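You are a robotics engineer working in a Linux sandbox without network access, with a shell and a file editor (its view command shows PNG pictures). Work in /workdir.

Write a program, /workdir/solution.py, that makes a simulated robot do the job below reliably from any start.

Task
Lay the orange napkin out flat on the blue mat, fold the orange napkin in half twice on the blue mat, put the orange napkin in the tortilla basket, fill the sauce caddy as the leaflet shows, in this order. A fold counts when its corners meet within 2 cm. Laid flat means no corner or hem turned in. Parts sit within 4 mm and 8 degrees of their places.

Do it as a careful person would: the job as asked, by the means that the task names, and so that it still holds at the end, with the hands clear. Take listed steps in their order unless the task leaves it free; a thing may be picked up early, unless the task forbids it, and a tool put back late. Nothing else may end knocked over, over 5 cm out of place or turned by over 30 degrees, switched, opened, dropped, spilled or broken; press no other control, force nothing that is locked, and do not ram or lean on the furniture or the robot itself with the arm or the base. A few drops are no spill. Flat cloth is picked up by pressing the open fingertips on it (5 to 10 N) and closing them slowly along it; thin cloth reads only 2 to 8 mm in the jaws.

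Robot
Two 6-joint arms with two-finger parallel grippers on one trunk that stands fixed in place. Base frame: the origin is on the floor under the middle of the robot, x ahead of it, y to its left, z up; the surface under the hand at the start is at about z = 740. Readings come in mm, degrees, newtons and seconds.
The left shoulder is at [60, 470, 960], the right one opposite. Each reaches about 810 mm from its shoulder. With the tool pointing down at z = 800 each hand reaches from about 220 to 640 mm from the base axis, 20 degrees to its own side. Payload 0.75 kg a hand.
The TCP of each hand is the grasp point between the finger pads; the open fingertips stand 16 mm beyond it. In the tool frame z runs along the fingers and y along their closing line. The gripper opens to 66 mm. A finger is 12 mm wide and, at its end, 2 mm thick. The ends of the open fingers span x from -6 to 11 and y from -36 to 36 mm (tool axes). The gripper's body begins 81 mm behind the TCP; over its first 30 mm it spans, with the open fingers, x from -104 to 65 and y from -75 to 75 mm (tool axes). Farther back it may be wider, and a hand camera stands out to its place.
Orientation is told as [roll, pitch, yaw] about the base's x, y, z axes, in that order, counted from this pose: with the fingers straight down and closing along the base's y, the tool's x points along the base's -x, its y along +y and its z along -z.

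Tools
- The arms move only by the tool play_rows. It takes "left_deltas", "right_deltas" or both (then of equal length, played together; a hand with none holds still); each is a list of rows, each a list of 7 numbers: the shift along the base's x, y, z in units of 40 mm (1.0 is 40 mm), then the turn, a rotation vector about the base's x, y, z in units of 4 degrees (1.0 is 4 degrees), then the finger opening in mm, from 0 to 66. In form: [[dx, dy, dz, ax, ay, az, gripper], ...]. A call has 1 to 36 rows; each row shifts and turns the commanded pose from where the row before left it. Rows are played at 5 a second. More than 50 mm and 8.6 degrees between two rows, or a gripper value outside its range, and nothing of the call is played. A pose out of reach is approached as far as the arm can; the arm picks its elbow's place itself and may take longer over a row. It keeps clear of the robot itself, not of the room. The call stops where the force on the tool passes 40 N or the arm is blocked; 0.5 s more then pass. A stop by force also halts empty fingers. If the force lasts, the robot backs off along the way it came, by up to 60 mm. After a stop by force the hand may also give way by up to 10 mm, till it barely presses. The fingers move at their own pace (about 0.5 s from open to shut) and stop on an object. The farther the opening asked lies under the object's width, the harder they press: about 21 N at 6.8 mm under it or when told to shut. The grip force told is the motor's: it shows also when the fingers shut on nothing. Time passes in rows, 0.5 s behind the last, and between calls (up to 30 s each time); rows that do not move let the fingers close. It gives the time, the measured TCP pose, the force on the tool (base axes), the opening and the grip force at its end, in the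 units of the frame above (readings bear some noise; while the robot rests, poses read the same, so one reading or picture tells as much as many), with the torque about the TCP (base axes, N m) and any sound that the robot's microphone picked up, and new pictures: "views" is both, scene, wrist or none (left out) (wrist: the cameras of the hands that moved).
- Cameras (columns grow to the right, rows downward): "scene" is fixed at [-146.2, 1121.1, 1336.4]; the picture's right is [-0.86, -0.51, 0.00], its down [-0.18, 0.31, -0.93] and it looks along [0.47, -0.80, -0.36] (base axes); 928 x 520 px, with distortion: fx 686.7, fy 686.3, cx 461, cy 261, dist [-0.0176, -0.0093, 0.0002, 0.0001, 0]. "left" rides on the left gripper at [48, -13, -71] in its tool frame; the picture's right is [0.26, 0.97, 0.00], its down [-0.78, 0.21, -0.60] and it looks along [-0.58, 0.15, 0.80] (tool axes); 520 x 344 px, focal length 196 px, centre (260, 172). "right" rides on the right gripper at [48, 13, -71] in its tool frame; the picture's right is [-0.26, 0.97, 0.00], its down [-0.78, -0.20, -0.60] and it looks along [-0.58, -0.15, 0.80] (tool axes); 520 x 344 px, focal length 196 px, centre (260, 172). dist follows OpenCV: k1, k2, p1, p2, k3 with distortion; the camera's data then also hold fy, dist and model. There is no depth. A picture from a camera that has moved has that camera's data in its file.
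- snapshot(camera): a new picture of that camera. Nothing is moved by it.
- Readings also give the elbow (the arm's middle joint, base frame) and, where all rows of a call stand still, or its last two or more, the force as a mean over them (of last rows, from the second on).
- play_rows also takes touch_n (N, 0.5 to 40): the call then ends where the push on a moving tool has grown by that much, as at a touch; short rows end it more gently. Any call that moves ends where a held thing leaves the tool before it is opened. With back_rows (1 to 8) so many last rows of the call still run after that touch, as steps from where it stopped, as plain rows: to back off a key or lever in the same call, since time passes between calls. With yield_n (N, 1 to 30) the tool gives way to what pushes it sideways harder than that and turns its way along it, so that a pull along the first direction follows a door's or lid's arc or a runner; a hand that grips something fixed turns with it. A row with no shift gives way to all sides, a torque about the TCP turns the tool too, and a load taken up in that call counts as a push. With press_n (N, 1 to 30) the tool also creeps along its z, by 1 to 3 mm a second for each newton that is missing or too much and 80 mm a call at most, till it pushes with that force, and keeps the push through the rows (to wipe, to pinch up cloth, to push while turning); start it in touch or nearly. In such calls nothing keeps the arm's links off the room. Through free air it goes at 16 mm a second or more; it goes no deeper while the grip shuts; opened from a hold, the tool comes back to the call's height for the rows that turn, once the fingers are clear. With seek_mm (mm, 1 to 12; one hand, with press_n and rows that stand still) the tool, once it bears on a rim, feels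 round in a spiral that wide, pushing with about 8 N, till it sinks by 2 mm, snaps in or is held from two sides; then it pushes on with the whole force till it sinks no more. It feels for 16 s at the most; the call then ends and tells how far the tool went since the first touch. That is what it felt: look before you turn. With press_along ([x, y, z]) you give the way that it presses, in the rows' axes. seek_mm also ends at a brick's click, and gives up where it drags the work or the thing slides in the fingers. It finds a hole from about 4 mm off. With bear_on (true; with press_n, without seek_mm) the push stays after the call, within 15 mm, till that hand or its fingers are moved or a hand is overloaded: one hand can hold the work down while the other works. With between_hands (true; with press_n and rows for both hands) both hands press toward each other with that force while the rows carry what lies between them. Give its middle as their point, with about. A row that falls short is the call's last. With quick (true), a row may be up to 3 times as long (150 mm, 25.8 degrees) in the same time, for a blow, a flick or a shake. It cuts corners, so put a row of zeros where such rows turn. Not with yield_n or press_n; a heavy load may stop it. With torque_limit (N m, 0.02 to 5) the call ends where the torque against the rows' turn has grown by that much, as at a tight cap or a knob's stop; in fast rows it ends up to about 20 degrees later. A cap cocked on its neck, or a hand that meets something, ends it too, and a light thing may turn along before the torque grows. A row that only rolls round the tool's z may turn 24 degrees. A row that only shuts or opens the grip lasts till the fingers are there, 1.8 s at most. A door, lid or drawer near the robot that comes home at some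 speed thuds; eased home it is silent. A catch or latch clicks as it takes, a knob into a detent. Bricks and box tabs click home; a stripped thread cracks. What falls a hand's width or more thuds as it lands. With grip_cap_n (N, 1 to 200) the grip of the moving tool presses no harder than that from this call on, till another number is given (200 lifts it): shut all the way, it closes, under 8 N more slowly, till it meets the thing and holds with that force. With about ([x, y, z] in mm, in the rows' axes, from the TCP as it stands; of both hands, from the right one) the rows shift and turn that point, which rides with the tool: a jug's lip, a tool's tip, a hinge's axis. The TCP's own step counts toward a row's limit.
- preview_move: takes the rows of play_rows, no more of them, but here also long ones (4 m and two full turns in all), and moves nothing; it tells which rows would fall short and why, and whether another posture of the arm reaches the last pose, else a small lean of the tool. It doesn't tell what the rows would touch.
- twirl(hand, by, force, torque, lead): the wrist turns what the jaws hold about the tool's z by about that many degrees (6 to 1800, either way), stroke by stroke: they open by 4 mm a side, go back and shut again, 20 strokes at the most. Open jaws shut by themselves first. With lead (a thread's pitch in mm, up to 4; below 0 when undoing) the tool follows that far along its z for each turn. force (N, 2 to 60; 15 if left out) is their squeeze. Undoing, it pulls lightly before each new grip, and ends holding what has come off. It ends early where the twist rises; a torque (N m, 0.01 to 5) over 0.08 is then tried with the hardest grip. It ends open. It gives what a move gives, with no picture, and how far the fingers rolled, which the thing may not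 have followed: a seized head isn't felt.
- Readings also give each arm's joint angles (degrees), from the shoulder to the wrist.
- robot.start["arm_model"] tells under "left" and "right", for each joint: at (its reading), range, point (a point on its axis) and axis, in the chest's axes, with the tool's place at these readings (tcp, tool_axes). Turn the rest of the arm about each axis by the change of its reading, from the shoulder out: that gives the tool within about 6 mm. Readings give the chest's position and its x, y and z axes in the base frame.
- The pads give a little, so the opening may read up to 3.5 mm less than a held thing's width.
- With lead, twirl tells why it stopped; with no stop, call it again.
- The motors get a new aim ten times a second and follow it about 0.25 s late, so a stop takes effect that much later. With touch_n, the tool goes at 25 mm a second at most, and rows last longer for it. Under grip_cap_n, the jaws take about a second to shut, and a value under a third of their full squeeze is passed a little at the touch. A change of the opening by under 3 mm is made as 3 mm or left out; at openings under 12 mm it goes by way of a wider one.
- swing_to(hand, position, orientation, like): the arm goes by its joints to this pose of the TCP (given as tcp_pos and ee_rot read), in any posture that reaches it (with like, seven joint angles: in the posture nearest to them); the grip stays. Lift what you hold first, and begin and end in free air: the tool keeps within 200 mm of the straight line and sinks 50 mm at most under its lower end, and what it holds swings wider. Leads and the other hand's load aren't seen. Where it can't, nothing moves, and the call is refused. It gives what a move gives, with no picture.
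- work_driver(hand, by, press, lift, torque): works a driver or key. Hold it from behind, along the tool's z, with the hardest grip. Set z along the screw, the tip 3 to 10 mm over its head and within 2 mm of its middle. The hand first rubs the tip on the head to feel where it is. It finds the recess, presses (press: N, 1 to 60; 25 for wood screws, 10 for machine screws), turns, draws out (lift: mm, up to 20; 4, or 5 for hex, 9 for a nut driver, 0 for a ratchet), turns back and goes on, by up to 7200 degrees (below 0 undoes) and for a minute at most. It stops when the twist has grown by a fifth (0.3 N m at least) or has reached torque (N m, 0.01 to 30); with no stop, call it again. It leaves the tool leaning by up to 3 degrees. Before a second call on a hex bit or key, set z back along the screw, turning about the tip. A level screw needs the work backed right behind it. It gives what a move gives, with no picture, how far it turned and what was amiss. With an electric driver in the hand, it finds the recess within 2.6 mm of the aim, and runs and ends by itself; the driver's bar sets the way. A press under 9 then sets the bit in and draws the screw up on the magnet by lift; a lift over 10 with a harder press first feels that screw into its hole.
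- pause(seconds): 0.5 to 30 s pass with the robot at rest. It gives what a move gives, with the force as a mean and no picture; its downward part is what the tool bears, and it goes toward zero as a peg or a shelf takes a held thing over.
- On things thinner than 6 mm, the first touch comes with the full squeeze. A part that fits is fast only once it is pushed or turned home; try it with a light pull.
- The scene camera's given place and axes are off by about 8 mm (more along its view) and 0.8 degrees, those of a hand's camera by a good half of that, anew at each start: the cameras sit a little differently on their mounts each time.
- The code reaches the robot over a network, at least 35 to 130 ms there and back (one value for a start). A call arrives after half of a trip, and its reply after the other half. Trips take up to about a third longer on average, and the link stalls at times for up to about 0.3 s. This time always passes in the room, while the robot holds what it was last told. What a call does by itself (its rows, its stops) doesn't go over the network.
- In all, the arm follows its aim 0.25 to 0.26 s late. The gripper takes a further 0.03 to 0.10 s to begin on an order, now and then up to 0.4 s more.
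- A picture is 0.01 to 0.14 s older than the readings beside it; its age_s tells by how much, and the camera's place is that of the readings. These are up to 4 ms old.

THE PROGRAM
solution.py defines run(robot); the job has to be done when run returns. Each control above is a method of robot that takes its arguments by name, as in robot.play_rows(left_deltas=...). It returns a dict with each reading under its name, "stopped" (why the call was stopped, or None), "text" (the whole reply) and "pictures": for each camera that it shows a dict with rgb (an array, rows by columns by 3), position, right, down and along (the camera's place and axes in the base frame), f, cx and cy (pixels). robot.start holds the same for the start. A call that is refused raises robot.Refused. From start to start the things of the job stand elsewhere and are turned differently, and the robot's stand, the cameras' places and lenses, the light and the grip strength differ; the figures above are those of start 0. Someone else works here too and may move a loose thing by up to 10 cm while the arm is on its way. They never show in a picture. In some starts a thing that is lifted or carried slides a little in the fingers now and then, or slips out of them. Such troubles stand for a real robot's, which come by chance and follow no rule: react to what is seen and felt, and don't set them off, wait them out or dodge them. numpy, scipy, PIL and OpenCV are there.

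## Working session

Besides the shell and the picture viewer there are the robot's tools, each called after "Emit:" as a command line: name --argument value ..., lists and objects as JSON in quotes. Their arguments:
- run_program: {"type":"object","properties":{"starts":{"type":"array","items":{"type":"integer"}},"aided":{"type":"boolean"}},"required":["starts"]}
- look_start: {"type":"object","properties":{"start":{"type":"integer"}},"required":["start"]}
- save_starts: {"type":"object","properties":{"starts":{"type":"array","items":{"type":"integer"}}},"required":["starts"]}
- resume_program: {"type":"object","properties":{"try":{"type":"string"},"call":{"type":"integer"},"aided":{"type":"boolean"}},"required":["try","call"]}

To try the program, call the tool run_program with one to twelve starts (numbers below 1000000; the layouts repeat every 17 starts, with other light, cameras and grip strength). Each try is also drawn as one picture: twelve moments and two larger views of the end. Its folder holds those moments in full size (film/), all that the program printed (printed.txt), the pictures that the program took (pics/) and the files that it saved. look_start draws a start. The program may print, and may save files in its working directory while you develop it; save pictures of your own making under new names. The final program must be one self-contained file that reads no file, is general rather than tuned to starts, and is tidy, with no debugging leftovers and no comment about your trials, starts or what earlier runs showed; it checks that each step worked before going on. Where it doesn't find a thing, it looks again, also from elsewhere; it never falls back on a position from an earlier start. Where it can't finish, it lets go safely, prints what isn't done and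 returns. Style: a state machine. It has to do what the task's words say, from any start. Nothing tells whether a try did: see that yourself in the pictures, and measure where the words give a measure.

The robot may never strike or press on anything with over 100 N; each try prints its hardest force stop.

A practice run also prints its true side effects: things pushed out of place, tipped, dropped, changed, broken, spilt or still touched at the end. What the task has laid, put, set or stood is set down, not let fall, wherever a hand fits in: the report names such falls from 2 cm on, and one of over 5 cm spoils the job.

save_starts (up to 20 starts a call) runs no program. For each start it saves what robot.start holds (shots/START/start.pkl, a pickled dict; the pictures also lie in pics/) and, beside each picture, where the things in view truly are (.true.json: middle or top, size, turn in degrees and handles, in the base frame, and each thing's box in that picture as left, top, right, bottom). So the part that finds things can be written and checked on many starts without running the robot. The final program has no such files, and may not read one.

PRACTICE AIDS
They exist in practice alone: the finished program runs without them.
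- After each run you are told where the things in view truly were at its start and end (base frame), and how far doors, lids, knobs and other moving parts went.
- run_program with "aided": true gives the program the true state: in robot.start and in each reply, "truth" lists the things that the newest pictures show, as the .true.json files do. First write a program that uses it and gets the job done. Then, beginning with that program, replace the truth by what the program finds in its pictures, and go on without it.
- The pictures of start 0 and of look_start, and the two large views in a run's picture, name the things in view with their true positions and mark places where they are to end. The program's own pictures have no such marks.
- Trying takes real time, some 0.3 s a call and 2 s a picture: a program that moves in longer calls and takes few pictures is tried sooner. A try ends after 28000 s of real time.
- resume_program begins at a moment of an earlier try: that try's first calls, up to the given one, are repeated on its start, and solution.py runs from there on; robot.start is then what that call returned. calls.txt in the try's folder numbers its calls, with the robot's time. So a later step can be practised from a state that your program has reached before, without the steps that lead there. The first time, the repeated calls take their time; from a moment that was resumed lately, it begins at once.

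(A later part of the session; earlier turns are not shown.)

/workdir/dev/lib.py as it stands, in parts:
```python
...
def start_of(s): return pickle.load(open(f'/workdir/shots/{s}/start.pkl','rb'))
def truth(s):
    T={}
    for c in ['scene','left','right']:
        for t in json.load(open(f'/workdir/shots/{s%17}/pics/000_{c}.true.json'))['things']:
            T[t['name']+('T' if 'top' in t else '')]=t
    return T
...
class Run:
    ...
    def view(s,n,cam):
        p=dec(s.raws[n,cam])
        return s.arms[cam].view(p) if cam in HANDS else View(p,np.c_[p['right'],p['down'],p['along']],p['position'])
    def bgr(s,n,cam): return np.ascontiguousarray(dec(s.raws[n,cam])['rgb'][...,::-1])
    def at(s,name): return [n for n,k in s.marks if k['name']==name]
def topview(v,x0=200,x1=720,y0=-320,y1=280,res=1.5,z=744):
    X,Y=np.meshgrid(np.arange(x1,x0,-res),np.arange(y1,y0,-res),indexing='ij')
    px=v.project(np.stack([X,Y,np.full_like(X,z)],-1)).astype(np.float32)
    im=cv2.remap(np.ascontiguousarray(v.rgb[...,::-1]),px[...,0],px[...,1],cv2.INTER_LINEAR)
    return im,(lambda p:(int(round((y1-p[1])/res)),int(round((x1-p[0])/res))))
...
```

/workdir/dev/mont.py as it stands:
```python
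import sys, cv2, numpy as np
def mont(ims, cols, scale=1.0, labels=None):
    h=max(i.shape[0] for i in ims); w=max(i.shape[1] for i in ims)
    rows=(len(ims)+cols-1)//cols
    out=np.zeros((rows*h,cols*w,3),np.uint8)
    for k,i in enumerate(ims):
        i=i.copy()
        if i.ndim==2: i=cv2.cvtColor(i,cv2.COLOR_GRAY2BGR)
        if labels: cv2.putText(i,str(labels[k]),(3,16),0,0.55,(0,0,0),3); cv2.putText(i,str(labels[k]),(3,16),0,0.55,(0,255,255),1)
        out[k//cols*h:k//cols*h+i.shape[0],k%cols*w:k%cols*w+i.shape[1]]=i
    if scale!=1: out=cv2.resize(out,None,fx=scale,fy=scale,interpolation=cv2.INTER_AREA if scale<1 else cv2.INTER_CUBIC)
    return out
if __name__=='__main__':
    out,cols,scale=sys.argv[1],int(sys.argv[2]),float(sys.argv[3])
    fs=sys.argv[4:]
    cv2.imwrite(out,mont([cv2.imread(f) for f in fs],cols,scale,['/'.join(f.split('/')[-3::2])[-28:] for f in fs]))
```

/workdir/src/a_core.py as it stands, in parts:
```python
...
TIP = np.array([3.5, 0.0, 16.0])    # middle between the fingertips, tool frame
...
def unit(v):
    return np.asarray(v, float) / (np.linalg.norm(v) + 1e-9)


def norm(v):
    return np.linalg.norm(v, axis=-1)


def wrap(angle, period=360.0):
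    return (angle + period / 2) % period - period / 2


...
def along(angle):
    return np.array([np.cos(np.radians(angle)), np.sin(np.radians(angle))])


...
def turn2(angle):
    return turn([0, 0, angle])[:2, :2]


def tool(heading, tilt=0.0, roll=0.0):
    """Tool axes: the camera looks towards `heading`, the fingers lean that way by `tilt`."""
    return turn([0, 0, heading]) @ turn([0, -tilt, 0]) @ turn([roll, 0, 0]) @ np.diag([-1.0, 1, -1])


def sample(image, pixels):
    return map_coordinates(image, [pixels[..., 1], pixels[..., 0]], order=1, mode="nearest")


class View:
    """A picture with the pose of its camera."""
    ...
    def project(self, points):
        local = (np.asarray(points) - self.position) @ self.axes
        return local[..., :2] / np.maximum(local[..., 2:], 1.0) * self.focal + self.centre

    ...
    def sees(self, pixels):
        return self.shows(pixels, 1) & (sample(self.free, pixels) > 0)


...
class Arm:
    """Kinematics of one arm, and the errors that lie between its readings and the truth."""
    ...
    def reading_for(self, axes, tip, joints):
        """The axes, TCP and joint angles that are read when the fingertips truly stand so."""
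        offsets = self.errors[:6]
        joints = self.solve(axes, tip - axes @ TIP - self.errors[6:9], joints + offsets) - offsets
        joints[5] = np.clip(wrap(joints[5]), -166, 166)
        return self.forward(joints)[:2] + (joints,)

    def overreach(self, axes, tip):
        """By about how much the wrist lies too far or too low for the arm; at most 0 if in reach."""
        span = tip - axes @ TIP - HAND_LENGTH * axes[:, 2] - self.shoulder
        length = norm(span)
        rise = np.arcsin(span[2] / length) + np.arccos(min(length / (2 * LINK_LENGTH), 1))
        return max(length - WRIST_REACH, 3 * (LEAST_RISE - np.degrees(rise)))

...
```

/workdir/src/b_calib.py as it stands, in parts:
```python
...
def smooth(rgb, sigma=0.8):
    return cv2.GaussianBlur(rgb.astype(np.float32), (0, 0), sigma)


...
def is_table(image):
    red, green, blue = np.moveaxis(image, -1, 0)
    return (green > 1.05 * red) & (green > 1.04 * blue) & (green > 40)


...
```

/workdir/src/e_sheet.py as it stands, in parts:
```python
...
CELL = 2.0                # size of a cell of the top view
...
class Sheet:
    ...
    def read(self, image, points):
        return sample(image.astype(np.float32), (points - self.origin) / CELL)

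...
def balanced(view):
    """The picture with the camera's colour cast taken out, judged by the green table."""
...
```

```bash
cd /workdir && cat dev/lib.py && ls runs/018_start0 runs/ | head -60 && python3 - <<'E'
import json,glob
for f in sorted(glob.glob('shots/0/pics/*.true.json'))[:1]+sorted(glob.glob('shots/0/pics/*scene*.true.json')):
    print(f)
    d=json.load(open(f))
    for t in (d if isinstance(d,list) else d.get('things',d)): 
        if 'napkin' not in t['name']: print(t)
E
head -30 runs/018_start0/dev.txt | cut -c1-60
```

```text
import glob, pickle, json, sys, os
for _f in sorted(glob.glob('/workdir/src/[a-y]_*.py')): exec(compile(open(_f).read(),_f,'exec'))
sys.path.insert(0,'/workdir/dev')
from mont import mont
np.set_printoptions(precision=1,suppress=True,linewidth=200)
def start_of(s): return pickle.load(open(f'/workdir/shots/{s}/start.pkl','rb'))
def truth(s):
    T={}
    for c in ['scene','left','right']:
        for t in json.load(open(f'/workdir/shots/{s%17}/pics/000_{c}.true.json'))['things']:
            T[t['name']+('T' if 'top' in t else '')]=t
    return T
def read_log(d):
    f=open(glob.glob(f'/workdir/runs/{d}')[0]+'/log.pkl','rb'); L=[]
    while True:
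        try: L.append(pickle.load(f))
        except Exception: return L
def dec(p): return dict(p,rgb=np.ascontiguousarray(cv2.imdecode(np.frombuffer(p['rgb'],np.uint8),1)[...,::-1]))
class Run:
    "replays a log: views[(call,cam)], marks"
    def __init__(s,d):
        s.dir=glob.glob(f'/workdir/runs/{d}')[0]; s.L=read_log(d); s.num=int(s.dir.split('start')[1].split('_')[0]); s.marks=[(n,k) for n,name,k,r in s.L if name=='mark']
        cal=[k for n,k in s.marks if '_arms' in k]
        st=s.L[0][3]
        if 'arm_model' not in st: st=start_of(s.num%17)
        s.arms={h:Arm(h,st) for h in HANDS}
        if cal:
            for h in HANDS: s.arms[h].errors=cal[-1]['_arms'][h]
            s.mat=cal[-1]['mat']
        s.raws={}; s.corners={}; s.replies={}; s.poses={}; c=None
        for n,name,k,r in s.L:
            if name=='mark': continue
            s.replies[n]=r
            if 'left_tcp_pos' in r:
                for a in s.arms.values(): a.note(r)
            s.poses[n]={h:a.pose() for h,a in s.arms.items()}
            for t in r.get('truth') or []:
                if 'napkin' in t['name']: c=np.array(t['own_corners'])
            s.corners[n]=c
            for cam,p in r['pictures'].items(): s.raws[n,cam]=s.arms[cam].raw(p) if cam in HANDS else p
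    def view(s,n,cam):
        p=dec(s.raws[n,cam])
        return s.arms[cam].view(p) if cam in HANDS else View(p,np.c_[p['right'],p['down'],p['along']],p['position'])
    def bgr(s,n,cam): return np.ascontiguousarray(dec(s.raws[n,cam])['rgb'][...,::-1])
    def at(s,name): return [n for n,k in s.marks if k['name']==name]
def topview(v,x0=200,x1=720,y0=-320,y1=280,res=1.5,z=744):
    X,Y=np.meshgrid(np.arange(x1,x0,-res),np.arange(y1,y0,-res),indexing='ij')
    px=v.project(np.stack([X,Y,np.full_like(X,z)],-1)).astype(np.float32)
    im=cv2.remap(np.ascontiguousarray(v.rgb[...,::-1]),px[...,0],px[...,1],cv2.INTER_LINEAR)
    return im,(lambda p:(int(round((y1-p[1])/res)),int(round((x1-p[0])/res))))
def draw_sheet(sh,views,corners=None,res=1.4,half=250,extra=None):
    c=sh.origin+ (sh.mask.shape[0]-1)*CELL/2
    acc=0;W=0
    X,Y=np.meshgrid(np.arange(c[0]+half,c[0]-half,-res),np.arange(c[1]+half,c[1]-half,-res),indexing='ij'); G=np.stack([X,Y,X*0+743.5],-1)
    for v in views:
        px=v.project(G); w=v.sees(px)*(norm(v.project(G+[1,0,0])-px)*norm(v.project(G+[0,1,0])-px))**4; px=px.astype(np.float32)
        acc=acc+w[...,None]*cv2.remap(np.ascontiguousarray(v.rgb[...,::-1]),px[...,0],px[...,1],cv2.INTER_LINEAR); W=W+w
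    im=(acc/(W[...,None]+1e-15)).astype(np.uint8); f=lambda p:(int(round((c[1]+half-p[1])/res)),int(round((c[0]+half-p[0])/res)))
    if sh.area:
        for p,h in zip(sh.outline,sh.hem): cv2.circle(im,f(p),1 if h else 0,(0,255,0) if h else (0,0,0),-1)
        for i in sh.tips: cv2.circle(im,f(sh.outline[i]),2,(255,255,0),-1)
    if corners is not None:
        for p in corners: cv2.circle(im,f(p),4,(0,0,255),1)
    for p in (extra if extra is not None else []): cv2.drawMarker(im,f(p),(255,0,255),cv2.MARKER_CROSS,12,2)
    return im
runs/:
002_start0
003_start1
003_start13
003_start7
003_start9
004_start0
004_start1
004_start10
004_start11
004_start2
004_start3
004_start4
004_start5
004_start8
004_start9
005_start0
005_start1
005_start10
005_start11
005_start2
005_start3
005_start4
005_start5
005_start6
005_start7
005_start8
005_start9
006_start8
007_start8
008_start8
009_start8
010_start8
011_start8
012_start8
013_start8
014_start8
015_start8
016_start8
017_start8
018_start0
018_start1
018_start12
018_start13
018_start14
018_start15
018_start2
018_start3
018_start4
018_start5
018_start6
018_start7
019_start8
020_start8
021_start8
022_start8
023_start8

runs/018_start0:
calls.txt
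shots/0/pics/000_left.true.json
{'name': 'blue mat', 'top': [435.0, -25.0, 742.0], 'size': [400.0, 380.0], 'yaw': -90.0}
{'name': 'tortilla basket', 'top': [364.0, 324.0, 745.0], 'size': [210.0, 210.0], 'yaw': -99.0}
{'name': 'sauce caddy', 'centre': [503.0, -440.0, 770.0], 'size': [196.0, 128.0, 60.0], 'yaw': -93.0, 'tilt': 0, 'foot_top_z': [740.0, 800.0], 'box': [0, 129, 6, 142]}
{'name': 'red sauce bottle', 'centre': [370.0, -510.0, 801.0], 'size': [36.0, 36.0, 122.0], 'yaw': -91.0, 'tilt': 0, 'foot_top_z': [740.0, 862.0]}
{'name': 'green sauce bottle', 'centre': [376.0, -275.0, 801.0], 'size': [36.0, 36.0, 122.0], 'yaw': -39.0, 'tilt': 0, 'foot_top_z': [740.0, 862.0], 'box': [0, 27, 7, 47]}
{'name': 'yellow sauce bottle', 'centre': [331.0, -442.0, 801.0], 'size': [36.0, 36.0, 122.0], 'yaw': -48.0, 'tilt': 0, 'foot_top_z': [740.0, 862.0]}
{'name': 'salt shaker', 'centre': [441.0, -279.0, 774.0], 'size': [36.0, 36.0, 68.0], 'yaw': 178.0, 'tilt': 0, 'foot_top_z': [740.0, 808.0], 'box': [0, 66, 24, 95]}
{'name': 'pepper shaker', 'centre': [265.0, -353.0, 774.0], 'size': [36.0, 36.0, 68.0], 'yaw': -121.0, 'tilt': 0, 'foot_top_z': [740.0, 808.0]}
{'name': 'chili shaker', 'centre': [279.0, -272.0, 774.0], 'size': [36.0, 36.0, 68.0], 'yaw': -51.0, 'tilt': 0, 'foot_top_z': [740.0, 808.0]}
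{'name': 'tortilla basket', 'centre': [364.0, 324.0, 757.0], 'size': [220.0, 220.0, 35.0], 'yaw': -99.0, 'tilt': 0, 'foot_top_z': [740.0, 775.0], 'box': [287, 22, 470, 183]}
shots/0/pics/000_scene.true.json
{'name': 'blue mat', 'top': [435.0, -25.0, 742.0], 'size': [400.0, 380.0], 'yaw': -90.0}
{'name': 'tortilla basket', 'top': [364.0, 324.0, 745.0], 'size': [210.0, 210.0], 'yaw': -99.0}
{'name': 'sauce caddy', 'centre': [503.0, -440.0, 770.0], 'size': [196.0, 128.0, 60.0], 'yaw': -93.0, 'tilt': 0, 'foot_top_z': [740.0, 800.0], 'box': [506, 218, 566, 265]}
{'name': 'red sauce bottle', 'centre': [370.0, -510.0, 801.0], 'size': [36.0, 36.0, 122.0], 'yaw': -91.0, 'tilt': 0, 'foot_top_z': [740.0, 862.0]}
{'name': 'green sauce bottle', 'centre': [376.0, -275.0, 801.0], 'size': [36.0, 36.0, 122.0], 'yaw': -39.0, 'tilt': 0, 'foot_top_z': [740.0, 862.0], 'box': [560, 228, 572, 282]}
{'name': 'yellow sauce bottle', 'centre': [331.0, -442.0, 801.0], 'size': [36.0, 36.0, 122.0], 'yaw': -48.0, 'tilt': 0, 'foot_top_z': [740.0, 862.0], 'box': [610, 212, 619, 259]}
{'name': 'salt shaker', 'centre': [441.0, -279.0, 774.0], 'size': [36.0, 36.0, 68.0], 'yaw': 178.0, 'tilt': 0, 'foot_top_z': [740.0, 808.0], 'box': [535, 245, 551, 276]}
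{'name': 'pepper shaker', 'centre': [265.0, -353.0, 774.0], 'size': [36.0, 36.0, 68.0], 'yaw': -121.0, 'tilt': 0, 'foot_top_z': [740.0, 808.0], 'box': [617, 248, 635, 279]}
{'name': 'chili shaker', 'centre': [279.0, -272.0, 774.0], 'size': [36.0, 36.0, 68.0], 'yaw': -51.0, 'tilt': 0, 'foot_top_z': [740.0, 808.0], 'box': [612, 259, 619, 290]}
{'name': 'tortilla basket', 'centre': [364.0, 324.0, 757.0], 'size': [220.0, 220.0, 35.0], 'yaw': -99.0, 'tilt': 0, 'foot_top_z': [740.0, 775.0], 'box': [341, 343, 527, 460]}
1 play_ w4 t 2.4   l [334 145 975] [  0  10 -45] F[0 0 2] w6
2 snaps w1 t None {'camera': 'left'}  C [[530,439,758],[594,
3 snaps w2 t None {'camera': 'right'}  C [[530,439,758],[594
4 play_ w4 t 4.8   l [399 138 903] [  0   0 -92] F[ 0 -1  1]
5 snaps w1 t None {'camera': 'left'}  C [[530,439,758],[594,
6 snaps w1 t None {'camera': 'right'}  C [[530,439,758],[594
7 play_ w4 t 7.1   l [396 113 893] [  0 -27 -51] F[ 3 -3  0]
8 snaps w2 t None {'camera': 'left'}  C [[530,439,758],[594,
9 snaps w1 t None {'camera': 'right'}  C [[530,439,758],[594
10 play_ w4 t 9.2   l [292 149 853] [  0 -11 -48] F[ 2 -3 -1
11 snaps w1 t None {'camera': 'left'}  C [[530,439,758],[594
12 snaps w1 t None {'camera': 'right'}  C [[530,439,758],[59
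13 play_ w4 t 11.6   l [ 310  107 1044] [ 1 15 -5] F[-4  5 -
14 snaps w1 t None {'camera': 'left'}  C [[530,439,758],[594
15 snaps w1 t None {'camera': 'right'}  C [[530,439,758],[59
16 play_ w7 t 15.7   l [519 195 973] [  -2   -6 -100] F[-6  
17 snaps w2 t None {'camera': 'left'}  C [[530,439,758],[594
18 snaps w2 t None {'camera': 'right'}  C [[530,439,758],[59
== cal {'mat': [442.6, -23.0, 0.4]} C[[530,439,758],[594,327
19 play_ w8 t 20.5   l [ 492  345 1001] [  3  12 -14] F[ 6 -
   miss {'r': [2.3, 2.8, 4.8]}
20 snaps w1 t None {'camera': 'left'}  C [[530,439,758],[594
== heap {'area': 29.3} C[[530,439,758],[594,327,742],[627,33
== one {'side': 'left', 'xy': [545.4, 406.3]} C[[530,439,758
21 play_ w7 t 23.2   l [539 408 779] [0 1 6] F[0 0 1] w42.2 
   miss {'l': [-2.9, 3.8, 4.1]}
22 play_ w10 t 24.4   l [541 404 762] [1 1 5] F[-4  1  1] w4
23 play_ w29 t 28.1 {'press_n': 6.0, 'press_along': [0, 0, -
24 play_ w13 t 29.1   l [542 402 771] [1 1 4] F[ 2  1 -2] w3
   miss {'l': [-5.3, 0.8, -11.4]}
```

```bash
cd /workdir && cat src/b_calib.py | sed -n 1,60p && python3 - <<'E'
exec(open('dev/lib.py').read())
ims=[]
for s in (0,1,2,3):
    R=Run(f'018_start{s}'); ims.append(R.bgr(18,'right'))
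cv2.imwrite('tmp/a.png',cv2.resize(np.vstack([np.hstack(ims[:2]),np.hstack(ims[2:])]),None,fx=1.4,fy=1.4,interpolation=cv2.INTER_CUBIC))
for s in range(17):
    T=truth(s); c=T['sauce caddy']
    print(s,'cad',c['centre'][:2],c['yaw'],[ [int(v) for v in T[k]['centre'][:2]] if k in T else None for k in ('red sauce bottle','green sauce bottle','yellow sauce bottle','salt shaker','pepper shaker','chili shaker')], T['blue matT']['top'][:2])
E
```

```text
# ---------------------------------------------------------------- calibration

def smooth(rgb, sigma=0.8):
    return cv2.GaussianBlur(rgb.astype(np.float32), (0, 0), sigma)


def is_mat(image):
    red, green, blue = np.moveaxis(image, -1, 0)
    return (blue - green > 0.13 * blue) & (blue - red > 0.3 * blue) & (blue > 35)


def is_table(image):
    red, green, blue = np.moveaxis(image, -1, 0)
    return (green > 1.05 * red) & (green > 1.04 * blue) & (green > 40)


def mat_border(rgb):
    """Sub-pixel points on the border between the mat and the table."""
    image = smooth(rgb)
    mat, table = is_mat(image), is_table(image)
    tint = image[..., 2] - image[..., 1]
    outlines = cv2.findContours(mat.astype(np.uint8), cv2.RETR_EXTERNAL, cv2.CHAIN_APPROX_NONE)[0]
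    outlines = [c[::3, 0] for c in outlines if cv2.contourArea(c) > 1200]
    if not outlines:
        return np.zeros((0, 2))
    points = np.vstack(outlines)
    slope_y, slope_x = np.gradient(cv2.GaussianBlur(tint, (0, 0), 1.5))
    outward = -np.stack([slope_x, slope_y], -1)[points[:, 1], points[:, 0]]
    outward /= norm(outward)[:, None] + 1e-9
    steps = np.linspace(-5, 5, 21)
    lines = points[:, None] + steps[:, None] * outward[:, None]
    good = np.all((lines > 1) & (lines < np.array(rgb.shape[1::-1]) - 2), axis=(1, 2))
    good &= (sample(mat * 1.0, lines[:, 0]) > 0.9) & (sample(table * 1.0, lines[:, -1]) > 0.9)
    profile = sample(tint, lines[good])
    inner, outer = profile[:, :3].mean(1, keepdims=True), profile[:, -3:].mean(1, keepdims=True)
    offset = np.trapezoid((profile - outer) / (inner - outer), steps, axis=1) - 5
    return points[good] + offset[:, None] * outward[good]


def mat_distance(points, mat):
    """Signed distance from the mat's border; `mat` is x, y and turn."""
    beyond = np.abs((points - mat[:2]) @ turn2(mat[2])) - (MAT_HALF - 10)
    return norm(np.maximum(beyond, 0)) + np.minimum(beyond.max(-1), 0) - 10


def finger_probes(corners):
    """Points on the outline's edges (pixels), their outward normals and their edges' numbers."""
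    shares = [np.linspace(0.1, 0.95, 14), np.linspace(0.3, 0.7, 4), np.linspace(0.05, 0.9, 14)]
    points, normals, edges = [], [], []
    for finger, edge in itertools.product(range(2), range(3)):
        a, b = corners[finger, edge:edge + 2]
        normal = unit(across(b - a))
        normal *= np.sign(normal @ (a - corners[finger].mean(0)))
        points.append(a + shares[edge][:, None] * (b - a))
        normals += [normal] * len(shares[edge])
        edges += [(finger, edge)] * len(shares[edge])
    return np.vstack(points), np.array(normals), np.array(edges)

0 cad [503.0, -440.0] -93.0 [[370, -510], [376, -275], [331, -442], [441, -279], [265, -353], [279, -272]] [435.0, -25.0]
1 cad [524.0, -326.0] 4.0 [[431, -456], [525, -538], [304, -421], [319, -536], [358, -344], [305, -280]] [435.0, -25.0]
2 cad [577.0, -348.0] 163.0 [[299, -459], [379, -415], [410, -481], [354, -280], [391, -574], [345, -347]] [435.0, -25.0]
3 cad [553.0, -352.0] 159.0 [[340, -475], [444, -530], [399, -369], [322, -407], [357, -552], [324, -325]] [435.0, -25.0]
4 cad [588.0, -372.0] 93.0 [[245, -315], [287, -498], [373, -406], [387, -318], [408, -506], [289, -431]] [435.0, -25.0]
5 cad [558.0, -382.0] -143.0 [[395, -304], [258, -438], [274, -525], [265, -368], [398, -387], [303, -277]] [435.0, -25.0]
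6 cad [629.0, -454.0] 124.0 [[420, -589], [484, -305], [411, -353], [334, -353], [440, -418], [363, -436]] [485.0, -75.0]
7 cad [626.0, -377.0] 51.0 [[320, -448], [533, -607], [419, -385], [372, -513], [424, -324], [330, -320]] [485.0, -75.0]
8 cad [560.0, -482.0] -28.0 [[383, -451], [457, -310], [313, -526], [339, -305], [377, -372], [278, -416]] [435.0, -25.0]
9 cad [468.0, -459.0] -111.0 [[327, -444], [504, -286], [268, -276], [249, -380], [261, -466], [319, -373]] [435.0, -25.0]
10 cad [555.0, -408.0] 6.0 [[336, -434], [418, -577], [394, -421], [277, -450], [315, -328], [484, -298]] [435.0, -25.0]
11 cad [595.0, -357.0] -95.0 [[401, -395], [366, -308], [256, -374], [277, -299], [335, -379], [433, -541]] [435.0, -25.0]
12 cad [554.0, -383.0] -92.0 [[349, -354], [413, -381], [279, -361], [412, -527], [313, -468], [286, -298]] [435.0, -75.0]
13 cad [564.0, -359.0] -5.0 [[361, -541], [345, -349], [272, -303], [433, -493], [279, -420], [411, -324]] [435.0, -25.0]
14 cad [605.0, -408.0] -80.0 [[401, -324], [449, -409], [478, -518], [392, -569], [386, -476], [346, -308]] [435.0, -25.0]
15 cad [597.0, -484.0] 72.0 [[370, -333], [542, -324], [385, -418], [459, -296], [313, -534], [273, -296]] [435.0, -25.0]
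16 cad [593.0, -385.0] -102.0 [[462, -302], [453, -372], [379, -442], [319, -360], [262, -271], [264, -520]] [435.0, -25.0]
```

View /workdir/tmp/a.png

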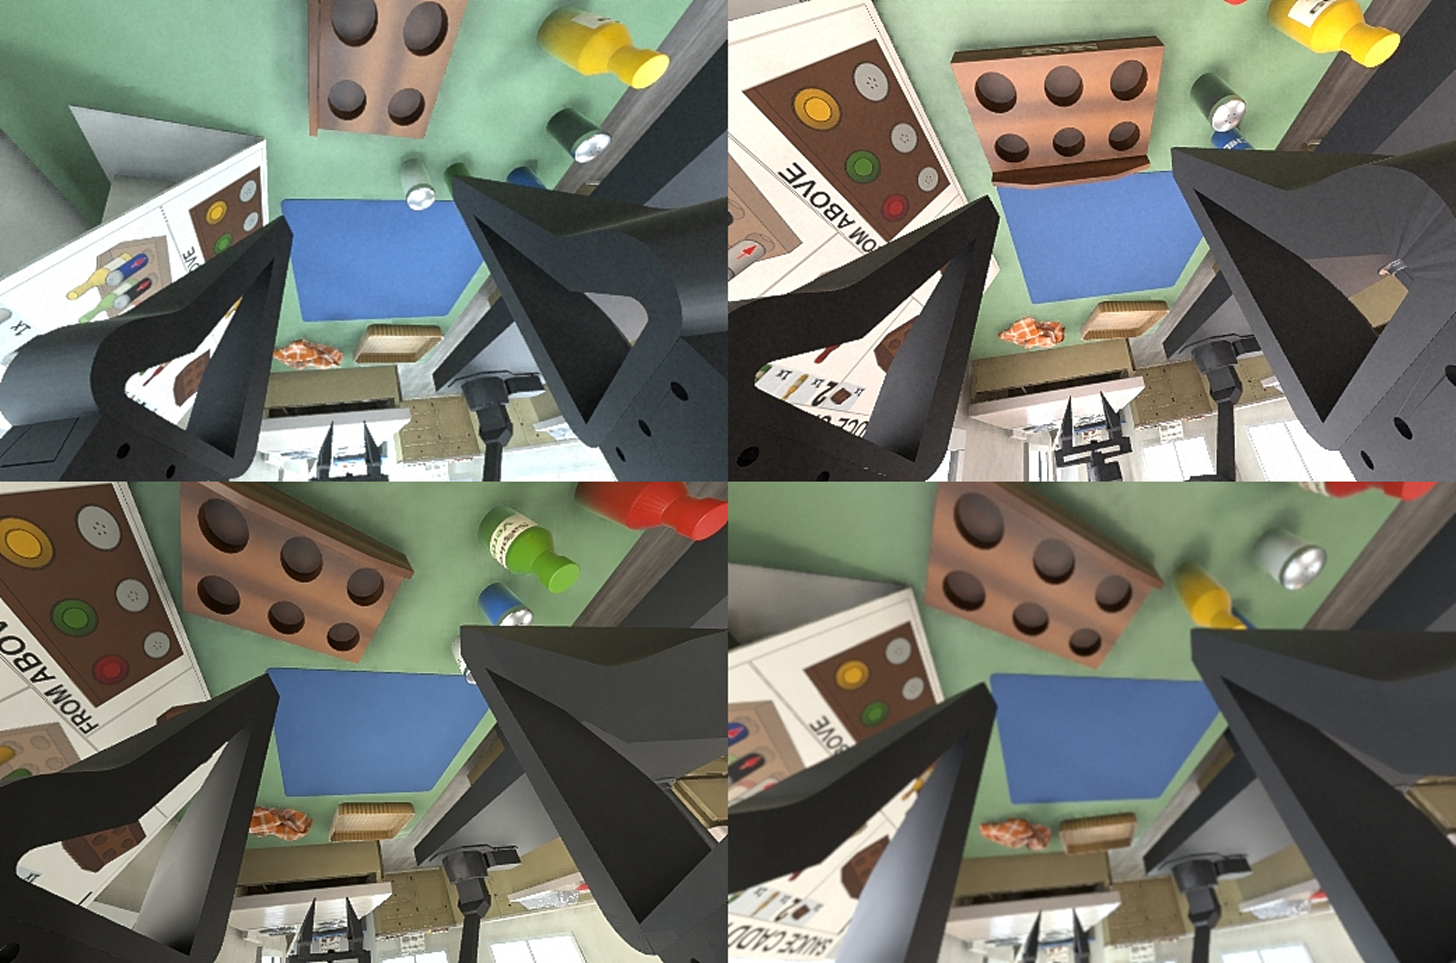

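```bash
cd /workdir && python3 - <<'E'
exec(open('dev/lib.py').read())
ims=[]
for s,z in ((1,768),(2,768),(3,768),(12,768),(13,768),(5,768)):
    R=Run(f'018_start{s}'); v=R.view(18,'right'); T=truth(s); c=T['sauce caddy']
    off=R.mat[:2]-np.array(T['blue matT']['top'][:2]); print(s,off,R.mat[2],v.position)
    A=turn2(c['yaw']); U,V=np.meshgrid(np.arange(-120,120,.5),np.arange(90,-90,-.5))
    P=np.stack([U,V],-1)@A.T+np.array(c['centre'][:2])+off
    px=v.project(np.dstack([P,U*0+z])).astype(np.float32)
    im=cv2.remap(np.ascontiguousarray(v.rgb[...,::-1]),px[...,0],px[...,1],cv2.INTER_CUBIC)
    cv2.rectangle(im,(240-196,180-128),(240+196,180+128),(0,255,255),1)
    for a in range(-100,101,20): cv2.line(im,(240+2*a,0),(240+2*a,8),(0,0,0),1)
    for a in range(-80,81,20): cv2.line(im,(0,180+2*a),(8,180+2*a),(0,0,0),1)
    ims.append(im)
cv2.imwrite('tmp/a.png',np.vstack([np.hstack(ims[:3]),np.hstack(ims[3:])]))
E
```

```text
1 [ 4.2 -2.1] -0.4639310954808386 [ 548.  -487.8 1054.8]
2 [-0.8 -0.2] -0.010716261822715782 [ 557.  -477.1 1050.9]
3 [ 3.4 -2. ] -0.0955268875450219 [ 555.3 -475.1 1047.2]
12 [6.7 3.1] -0.13673899771177161 [ 562.4 -478.7 1051.4]
13 [0.9 0.5] 0.5052337171102519 [ 556.4 -475.5 1045.2]
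5 [ 0.8 -0.1] 0.11720165462834044 [ 559.1 -480.5 1048.3]
```

View /workdir/tmp/a.png

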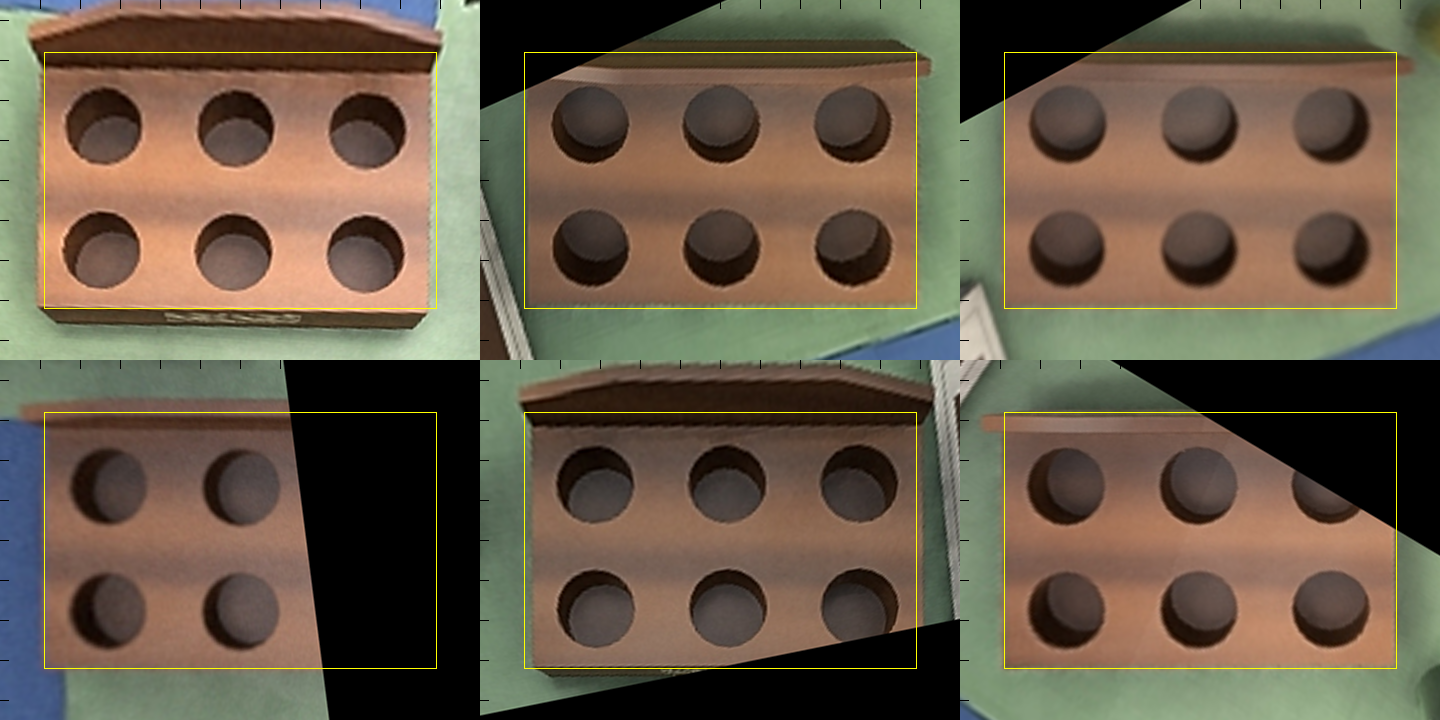

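```bash
cd /workdir && python3 - <<'E'
exec(open('dev/lib.py').read())
ims=[]
for s in range(17):
    st=start_of(s); p=st['pictures']['right']; v=View(p,np.c_[p['right'],p['down'],p['along']],np.array(p['position']))
    im,f=topview(v,560,800,-560,360,2.2,740)
    for y in range(-500,301,100): cv2.line(im,f((560,y)),f((575,y)),(0,0,255),1)
    for x in (600,650,700,750): cv2.line(im,f((x,360)),f((x,340)),(0,0,255),1)
    c=truth(s)['sauce caddy']; P=np.array([[1,1],[1,-1],[-1,-1],[-1,1]])*[98,64]@turn2(c['yaw']).T+c['centre'][:2]
    cv2.polylines(im,[np.int32([f(q) for q in P])],True,(0,255,255),1); cv2.putText(im,str(s),(2,14),0,.5,(255,0,255),2)
    ims.append(im)
ims.append(ims[0]*0)
cv2.imwrite('tmp/a.png',np.vstack([np.hstack(ims[k:k+3]) for k in range(0,18,3)]))
E
```

```text
(no output)
```

View /workdir/tmp/a.png

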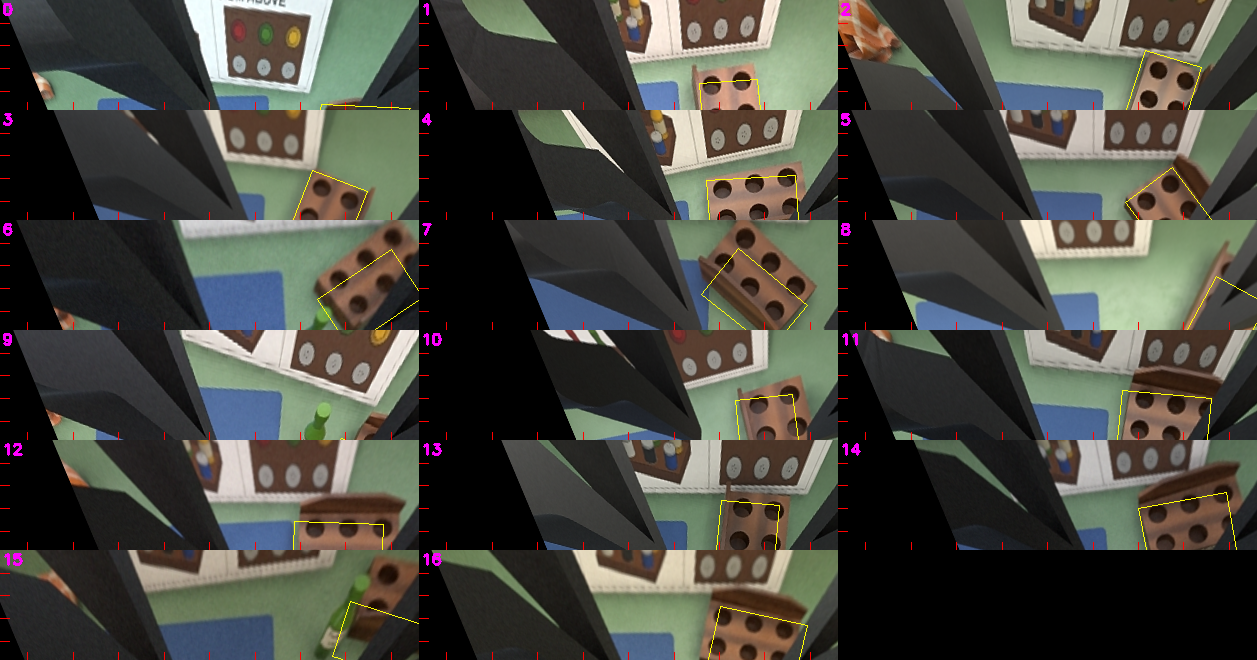

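```bash
cd /workdir && python3 - <<'E'
exec(open('dev/lib.py').read())
st=start_of(0); a=Arm('right',st); print(a.limits.tolist(), a.joints)
for tip,h,t in (((245,-315,790),40,20),((245,-315,790),40,0),((258,-438,790),10,20),((258,-438,790),90,20),((258,-438,790),-120,20),((258,-438,930),10,20),((690,-490,800),0,20),((690,-490,930),0,25),((264,-520,790),-15,30)):
    ax=tool(h,t); r=a.reading_for(ax,np.array(tip,float),a.joints); print(tip,h,t,r[2],norm(r[1]+r[0]@TIP-tip).round(1),a.overreach(ax,np.array(tip,float)).round())
# colours
for s in (0,1,2,3,5,12):
    R=Run(f'018_start{s}'); v=R.view(18,'right'); T=truth(s); off=R.mat[:2]-np.array(T['blue matT']['top'][:2]); im=balanced(v)
    out=[]
    for k in ('red sauce bottle','green sauce bottle','yellow sauce bottle','salt shaker','pepper shaker','chili shaker'):
        c=np.array(T[k]['centre'][:2])+off; d=unit(v.position[:2]-c)
        P=np.array([at(c+12*d,740+82),at(c,862)] if 'bottle' in k else [at(c+18*d,740+45),at(c+9*d,808)]); px=v.project(P)
        if v.sees(px).all(): out.append(k[:3]+str([[int(sample(im[...,j],q[None])[0]) for j in range(3)] for q in px]).replace(' ',''))
    print(s,np.median(im[is_table(smooth(v.rgb))],0),*out)
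E
```

```text
[[-175.0, 175.0], [-104.0, 70.0], [2.0, 178.0], [-175.0, 175.0], [-105.0, 126.0], [-175.0, 175.0]] [40.   5.  81.6  0.  94.6 39.7]
(245, -315, 790) 40 20 [ 40.1  -4.  157.8  -0.6   6.2   0.7] 0.0 -217.0
(245, -315, 790) 40 0 [ 40.    3.7 142.7  -0.   33.7  -0. ] 0.0 -192.0
(258, -438, 790) 10 20 [  8.9 -10.7 165.6   3.7   5.1  -4.7] 0.0 -239.0
(258, -438, 790) 90 20 [ -10.9    0.4  151.8   34.1   36.7 -130.1] 0.0 -203.0
(258, -438, 790) -120 20 [ 21.8   6.9 141.8 -16.4  48.3 154.5] 0.0 -182.0
(258, -438, 930) 10 20 [  8.9 -42.  149.2   0.5  52.9  -1.4] 0.0 -330.0
(690, -490, 800) 0 20 [-2.  52.4 55.4  0.9 52.3 -2.5] 0.0 -31.0
(690, -490, 930) 0 25 [-2.1 41.3 52.3  1.  61.5 -2.4] 0.0 -25.0
(264, -520, 790) -15 30 [-12.5  -8.1 171.    5.4 -12.8  -3.2] 0.0 -233.0
0 [142.6 174.  134.2] yel[[242,196,46],[266,254,130]] sal[[168,184,156],[267,255,231]] pep[[52,68,53],[182,188,180]]
1 [155.8 190.  146.3] yel[[238,236,44],[238,254,109]] pep[[58,71,58],[238,253,245]]
2 [119.7 146.  112.4] red[[188,56,40],[208,73,64]] gre[[106,157,40],[129,181,68]]
3 [122.2 148.  114.7] sal[[156,170,164],[220,225,225]]
5 [123.8 150.  115.3] sal[[221,224,211],[179,176,175]] pep[[54,62,52],[252,254,257]]
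12 [104.  127.   97.6] gre[[64,97,29],[98,142,55]]
```

```bash
cd /workdir && cat > src/h_things.py <<'E'


# ---------------------------------------------------------------- finding the caddy

PLATE_Z = 768.0      # top of the caddy's plate
SEAT_Z = 746.0       # floor of its holes
HOLE_RADIUS = 19.3
# Holes in the leaflet's order: the back row from left to right, then the front row.
HOLES = np.array([[u, v] for v in (27.5, -34.5) for u in (-66.0, 0.0, 66.0)])
BOARD = np.array([[u, 60.0, 795 - max(abs(u) - 45, 0) / 5] for u in np.linspace(-90, 90, 13)])


def plane(low, high, z):
    """A level grid of points, indexed by y and x."""
    xs, ys = (np.arange(a, b, CELL) for a, b in zip(low, high))
    return np.stack(np.meshgrid(xs, ys, [z]), -1)[:, :, 0]


def colours(image, pixels):
    return np.stack([sample(image[..., c], pixels) for c in range(3)], -1)


def ring(inner, outer):
    """A kernel that averages over a ring."""
    steps = CELL * np.arange(-int(outer / CELL), int(outer / CELL) + 1)
    radius = np.hypot(*np.meshgrid(steps, steps))
    kernel = ((radius >= inner) & (radius <= outer)).astype(np.float32)
    return kernel / kernel.sum()


def is_wood(image):
    red, green, blue = np.moveaxis(image, -1, 0)
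    return (red > 1.12 * green) & (green > 0.95 * blue) & (red < 2.6 * green)


def placed(frame, points):
    """Points given in a frame (x, y, turn), in the base frame; heights stay."""
    points = np.array(points, float)
    points[..., :2] = frame[:2] + points[..., :2] @ turn2(frame[2]).T
    return points


def find_caddy(views, empty):
    """The caddy's x, y and turn, found by its empty holes and its back board, or None."""
    grid = plane((250, -720), (820, -180), PLATE_Z)
    holes = np.zeros(grid.shape[:2], np.float32)
    for view in views:
        pixels = view.project(grid)
        top = colours(balanced(view), pixels)
        light = np.log(top[..., 0] + 5)
        wood = cv2.filter2D((is_wood(top) & view.sees(pixels)).astype(np.float32), -1, ring(22, 28))
        depth = cv2.filter2D(light, -1, ring(22, 28)) - cv2.filter2D(light, -1, ring(0, 17))
        holes = np.maximum(holes, np.clip(depth, 0, 0.8) * np.clip(2.5 * wood - 1.2, 0, 1))
    found = []
    for angle in np.arange(0, 360, 2.0):
        score = sum(np.roll(holes, -np.round(turn2(angle) @ hole / CELL).astype(int), (1, 0))
                    for hole in HOLES[empty])
        best = np.unravel_index(score.argmax(), score.shape)
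        found.append((score[best] / len(empty), np.r_[grid[best][:2], angle]))
    best = max(score for score, _ in found)
    if best < 0.15:
        return None

    def board_seen(caddy):
        shares = [is_wood(colours(balanced(view), pixels))[view.sees(pixels)]
                  for view in views for pixels in [view.project(placed(caddy, BOARD))]]
        return np.concatenate(shares + [[0.5]]).mean()

    return max((entry for entry in found if entry[0] > 0.85 * best),
               key=lambda entry: entry[0] / best + board_seen(entry[1]))[1]


def rim_points(view, centre, reach):
    """Points seen on the rim of a hole near this centre, with their outward directions."""
    outward = along(np.arange(0, 360, 7.5)).T
    steps = np.arange(-reach - 2, reach + 2.1, 0.25)
    lines = centre + (HOLE_RADIUS + steps)[:, None] * outward[:, None]
    pixels = view.project(np.dstack([lines, np.full(lines.shape[:2], PLATE_Z)]))
    colour = gaussian_filter1d(colours(balanced(view), pixels), 2, axis=1)
    rise = colour[:, 6:, 0] - colour[:, :-6, 0]
    peak = rise[:, 5:-5].argmax(1) + 8
    rays = np.arange(len(outward))
    inside, outside = colour[rays, peak - 8], colour[rays, peak + 8]
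    good = (view.sees(pixels[rays, peak - 8]) & view.sees(pixels[rays, peak + 8]) & is_wood(outside)
            & (inside.max(1) < 0.8 * outside[:, 0]))
    return lines[rays, peak][good]


def fit_caddy(views, caddy, empty):
    """The caddy's place made exact on the rims of its empty holes, and how many points agree."""
    for reach in (7, 3):
        rims = [(number, point) for number in empty for view in views
                for point in rim_points(view, placed(caddy, HOLES[number]), reach)]
        if len(rims) < 10:
            return caddy, 0
        numbers, points = map(np.array, zip(*rims))
        fit = least_squares(
            lambda frame: np.r_[norm(points - placed(frame, HOLES[numbers])) - HOLE_RADIUS,
                                0.05 * (frame - caddy) * [1, 1, 10]],
            caddy, loss="cauchy", f_scale=0.6)
        caddy = fit.x
    return caddy, int((np.abs(fit.fun[:-3]) < 1).sum())
E
cat > /tmp/t.py <<'E'
exec(open('dev/lib.py').read())
import time
for s in (0,1,2,3,4,5,6,7,12,13,14,15):
    R=Run(f'018_start{s}'); v=R.view(18,'right'); T=truth(s); c=T['sauce caddy']; off=R.mat[:2]-np.array(T['blue matT']['top'][:2])
    t=time.time(); E=list(range(6)); k=find_caddy([v],E)
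    if k is None: print(s,None); continue
    k2,n=fit_caddy([v],k,E); tr=np.r_[c['centre'][:2]+off,c['yaw']]
    rims=[(i,p) for i in E for p in rim_points(v,placed(k2,HOLES[i]),3)]; I,P=map(np.array,zip(*rims))
    f=least_squares(lambda q:norm(P-placed(q,(HOLES[I]-[0,-3.5])*[q[3]/66,q[4]/62]+[0,-3.5]))-q[5],np.r_[k2,66,62,19.3],loss='cauchy',f_scale=.6)
    print(s,wrap(k-tr),wrap(k2-tr),n,len(P),f.x[3:].round(2).tolist(),'%.1f'%(time.time()-t))
E
python3 /tmp/t.py
```

```text
0 [-0.6  4.  -1. ] [2.  0.4 0.1] 159 159 [65.98, 61.94, 19.38] 0.6
1 [-2.2  0.1 -2. ] [-2.8 -1.8 -0.9] 286 288 [65.9, 61.82, 19.2] 0.5
2 [-0.2  0.2 -1. ] [-0.8 -0.5  0.1] 281 288 [65.61, 61.63, 19.18] 0.4
3 [-0.4  2.   1. ] [ 0.3 -0.5 -0.2] 282 286 [65.94, 62.21, 19.03] 0.4
4 [9.  3.4 3. ] [6.7 1.6 1.2] 197 198 [66.11, 62.12, 19.35] 0.7
5 [1.2 4.1 1. ] [0.7 0.7 0.3] 261 261 [66.12, 61.96, 19.25] 0.5
6 [-1.6  0.8 -2. ] [-0.4 -0.4  0.1] 93 92 [65.93, 62.06, 19.17] 0.7
7 [ 1.5  1.2 -1. ] [ 0.2  0.3 -0.5] 234 235 [66.56, 62.34, 19.42] 0.5
12 [-2.7  1.9 -2. ] [-1.1 -0.4 -0.3] 191 192 [66.27, 62.11, 19.12] 0.7
13 [1.1 2.5 1. ] [3.6 0.3 0.3] 275 275 [65.95, 62.01, 19.33] 0.4
14 [1.4 3.3 2. ] [-0.4 -0.2  0.4] 141 141 [65.82, 62.27, 19.15] 0.7
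15 None
```

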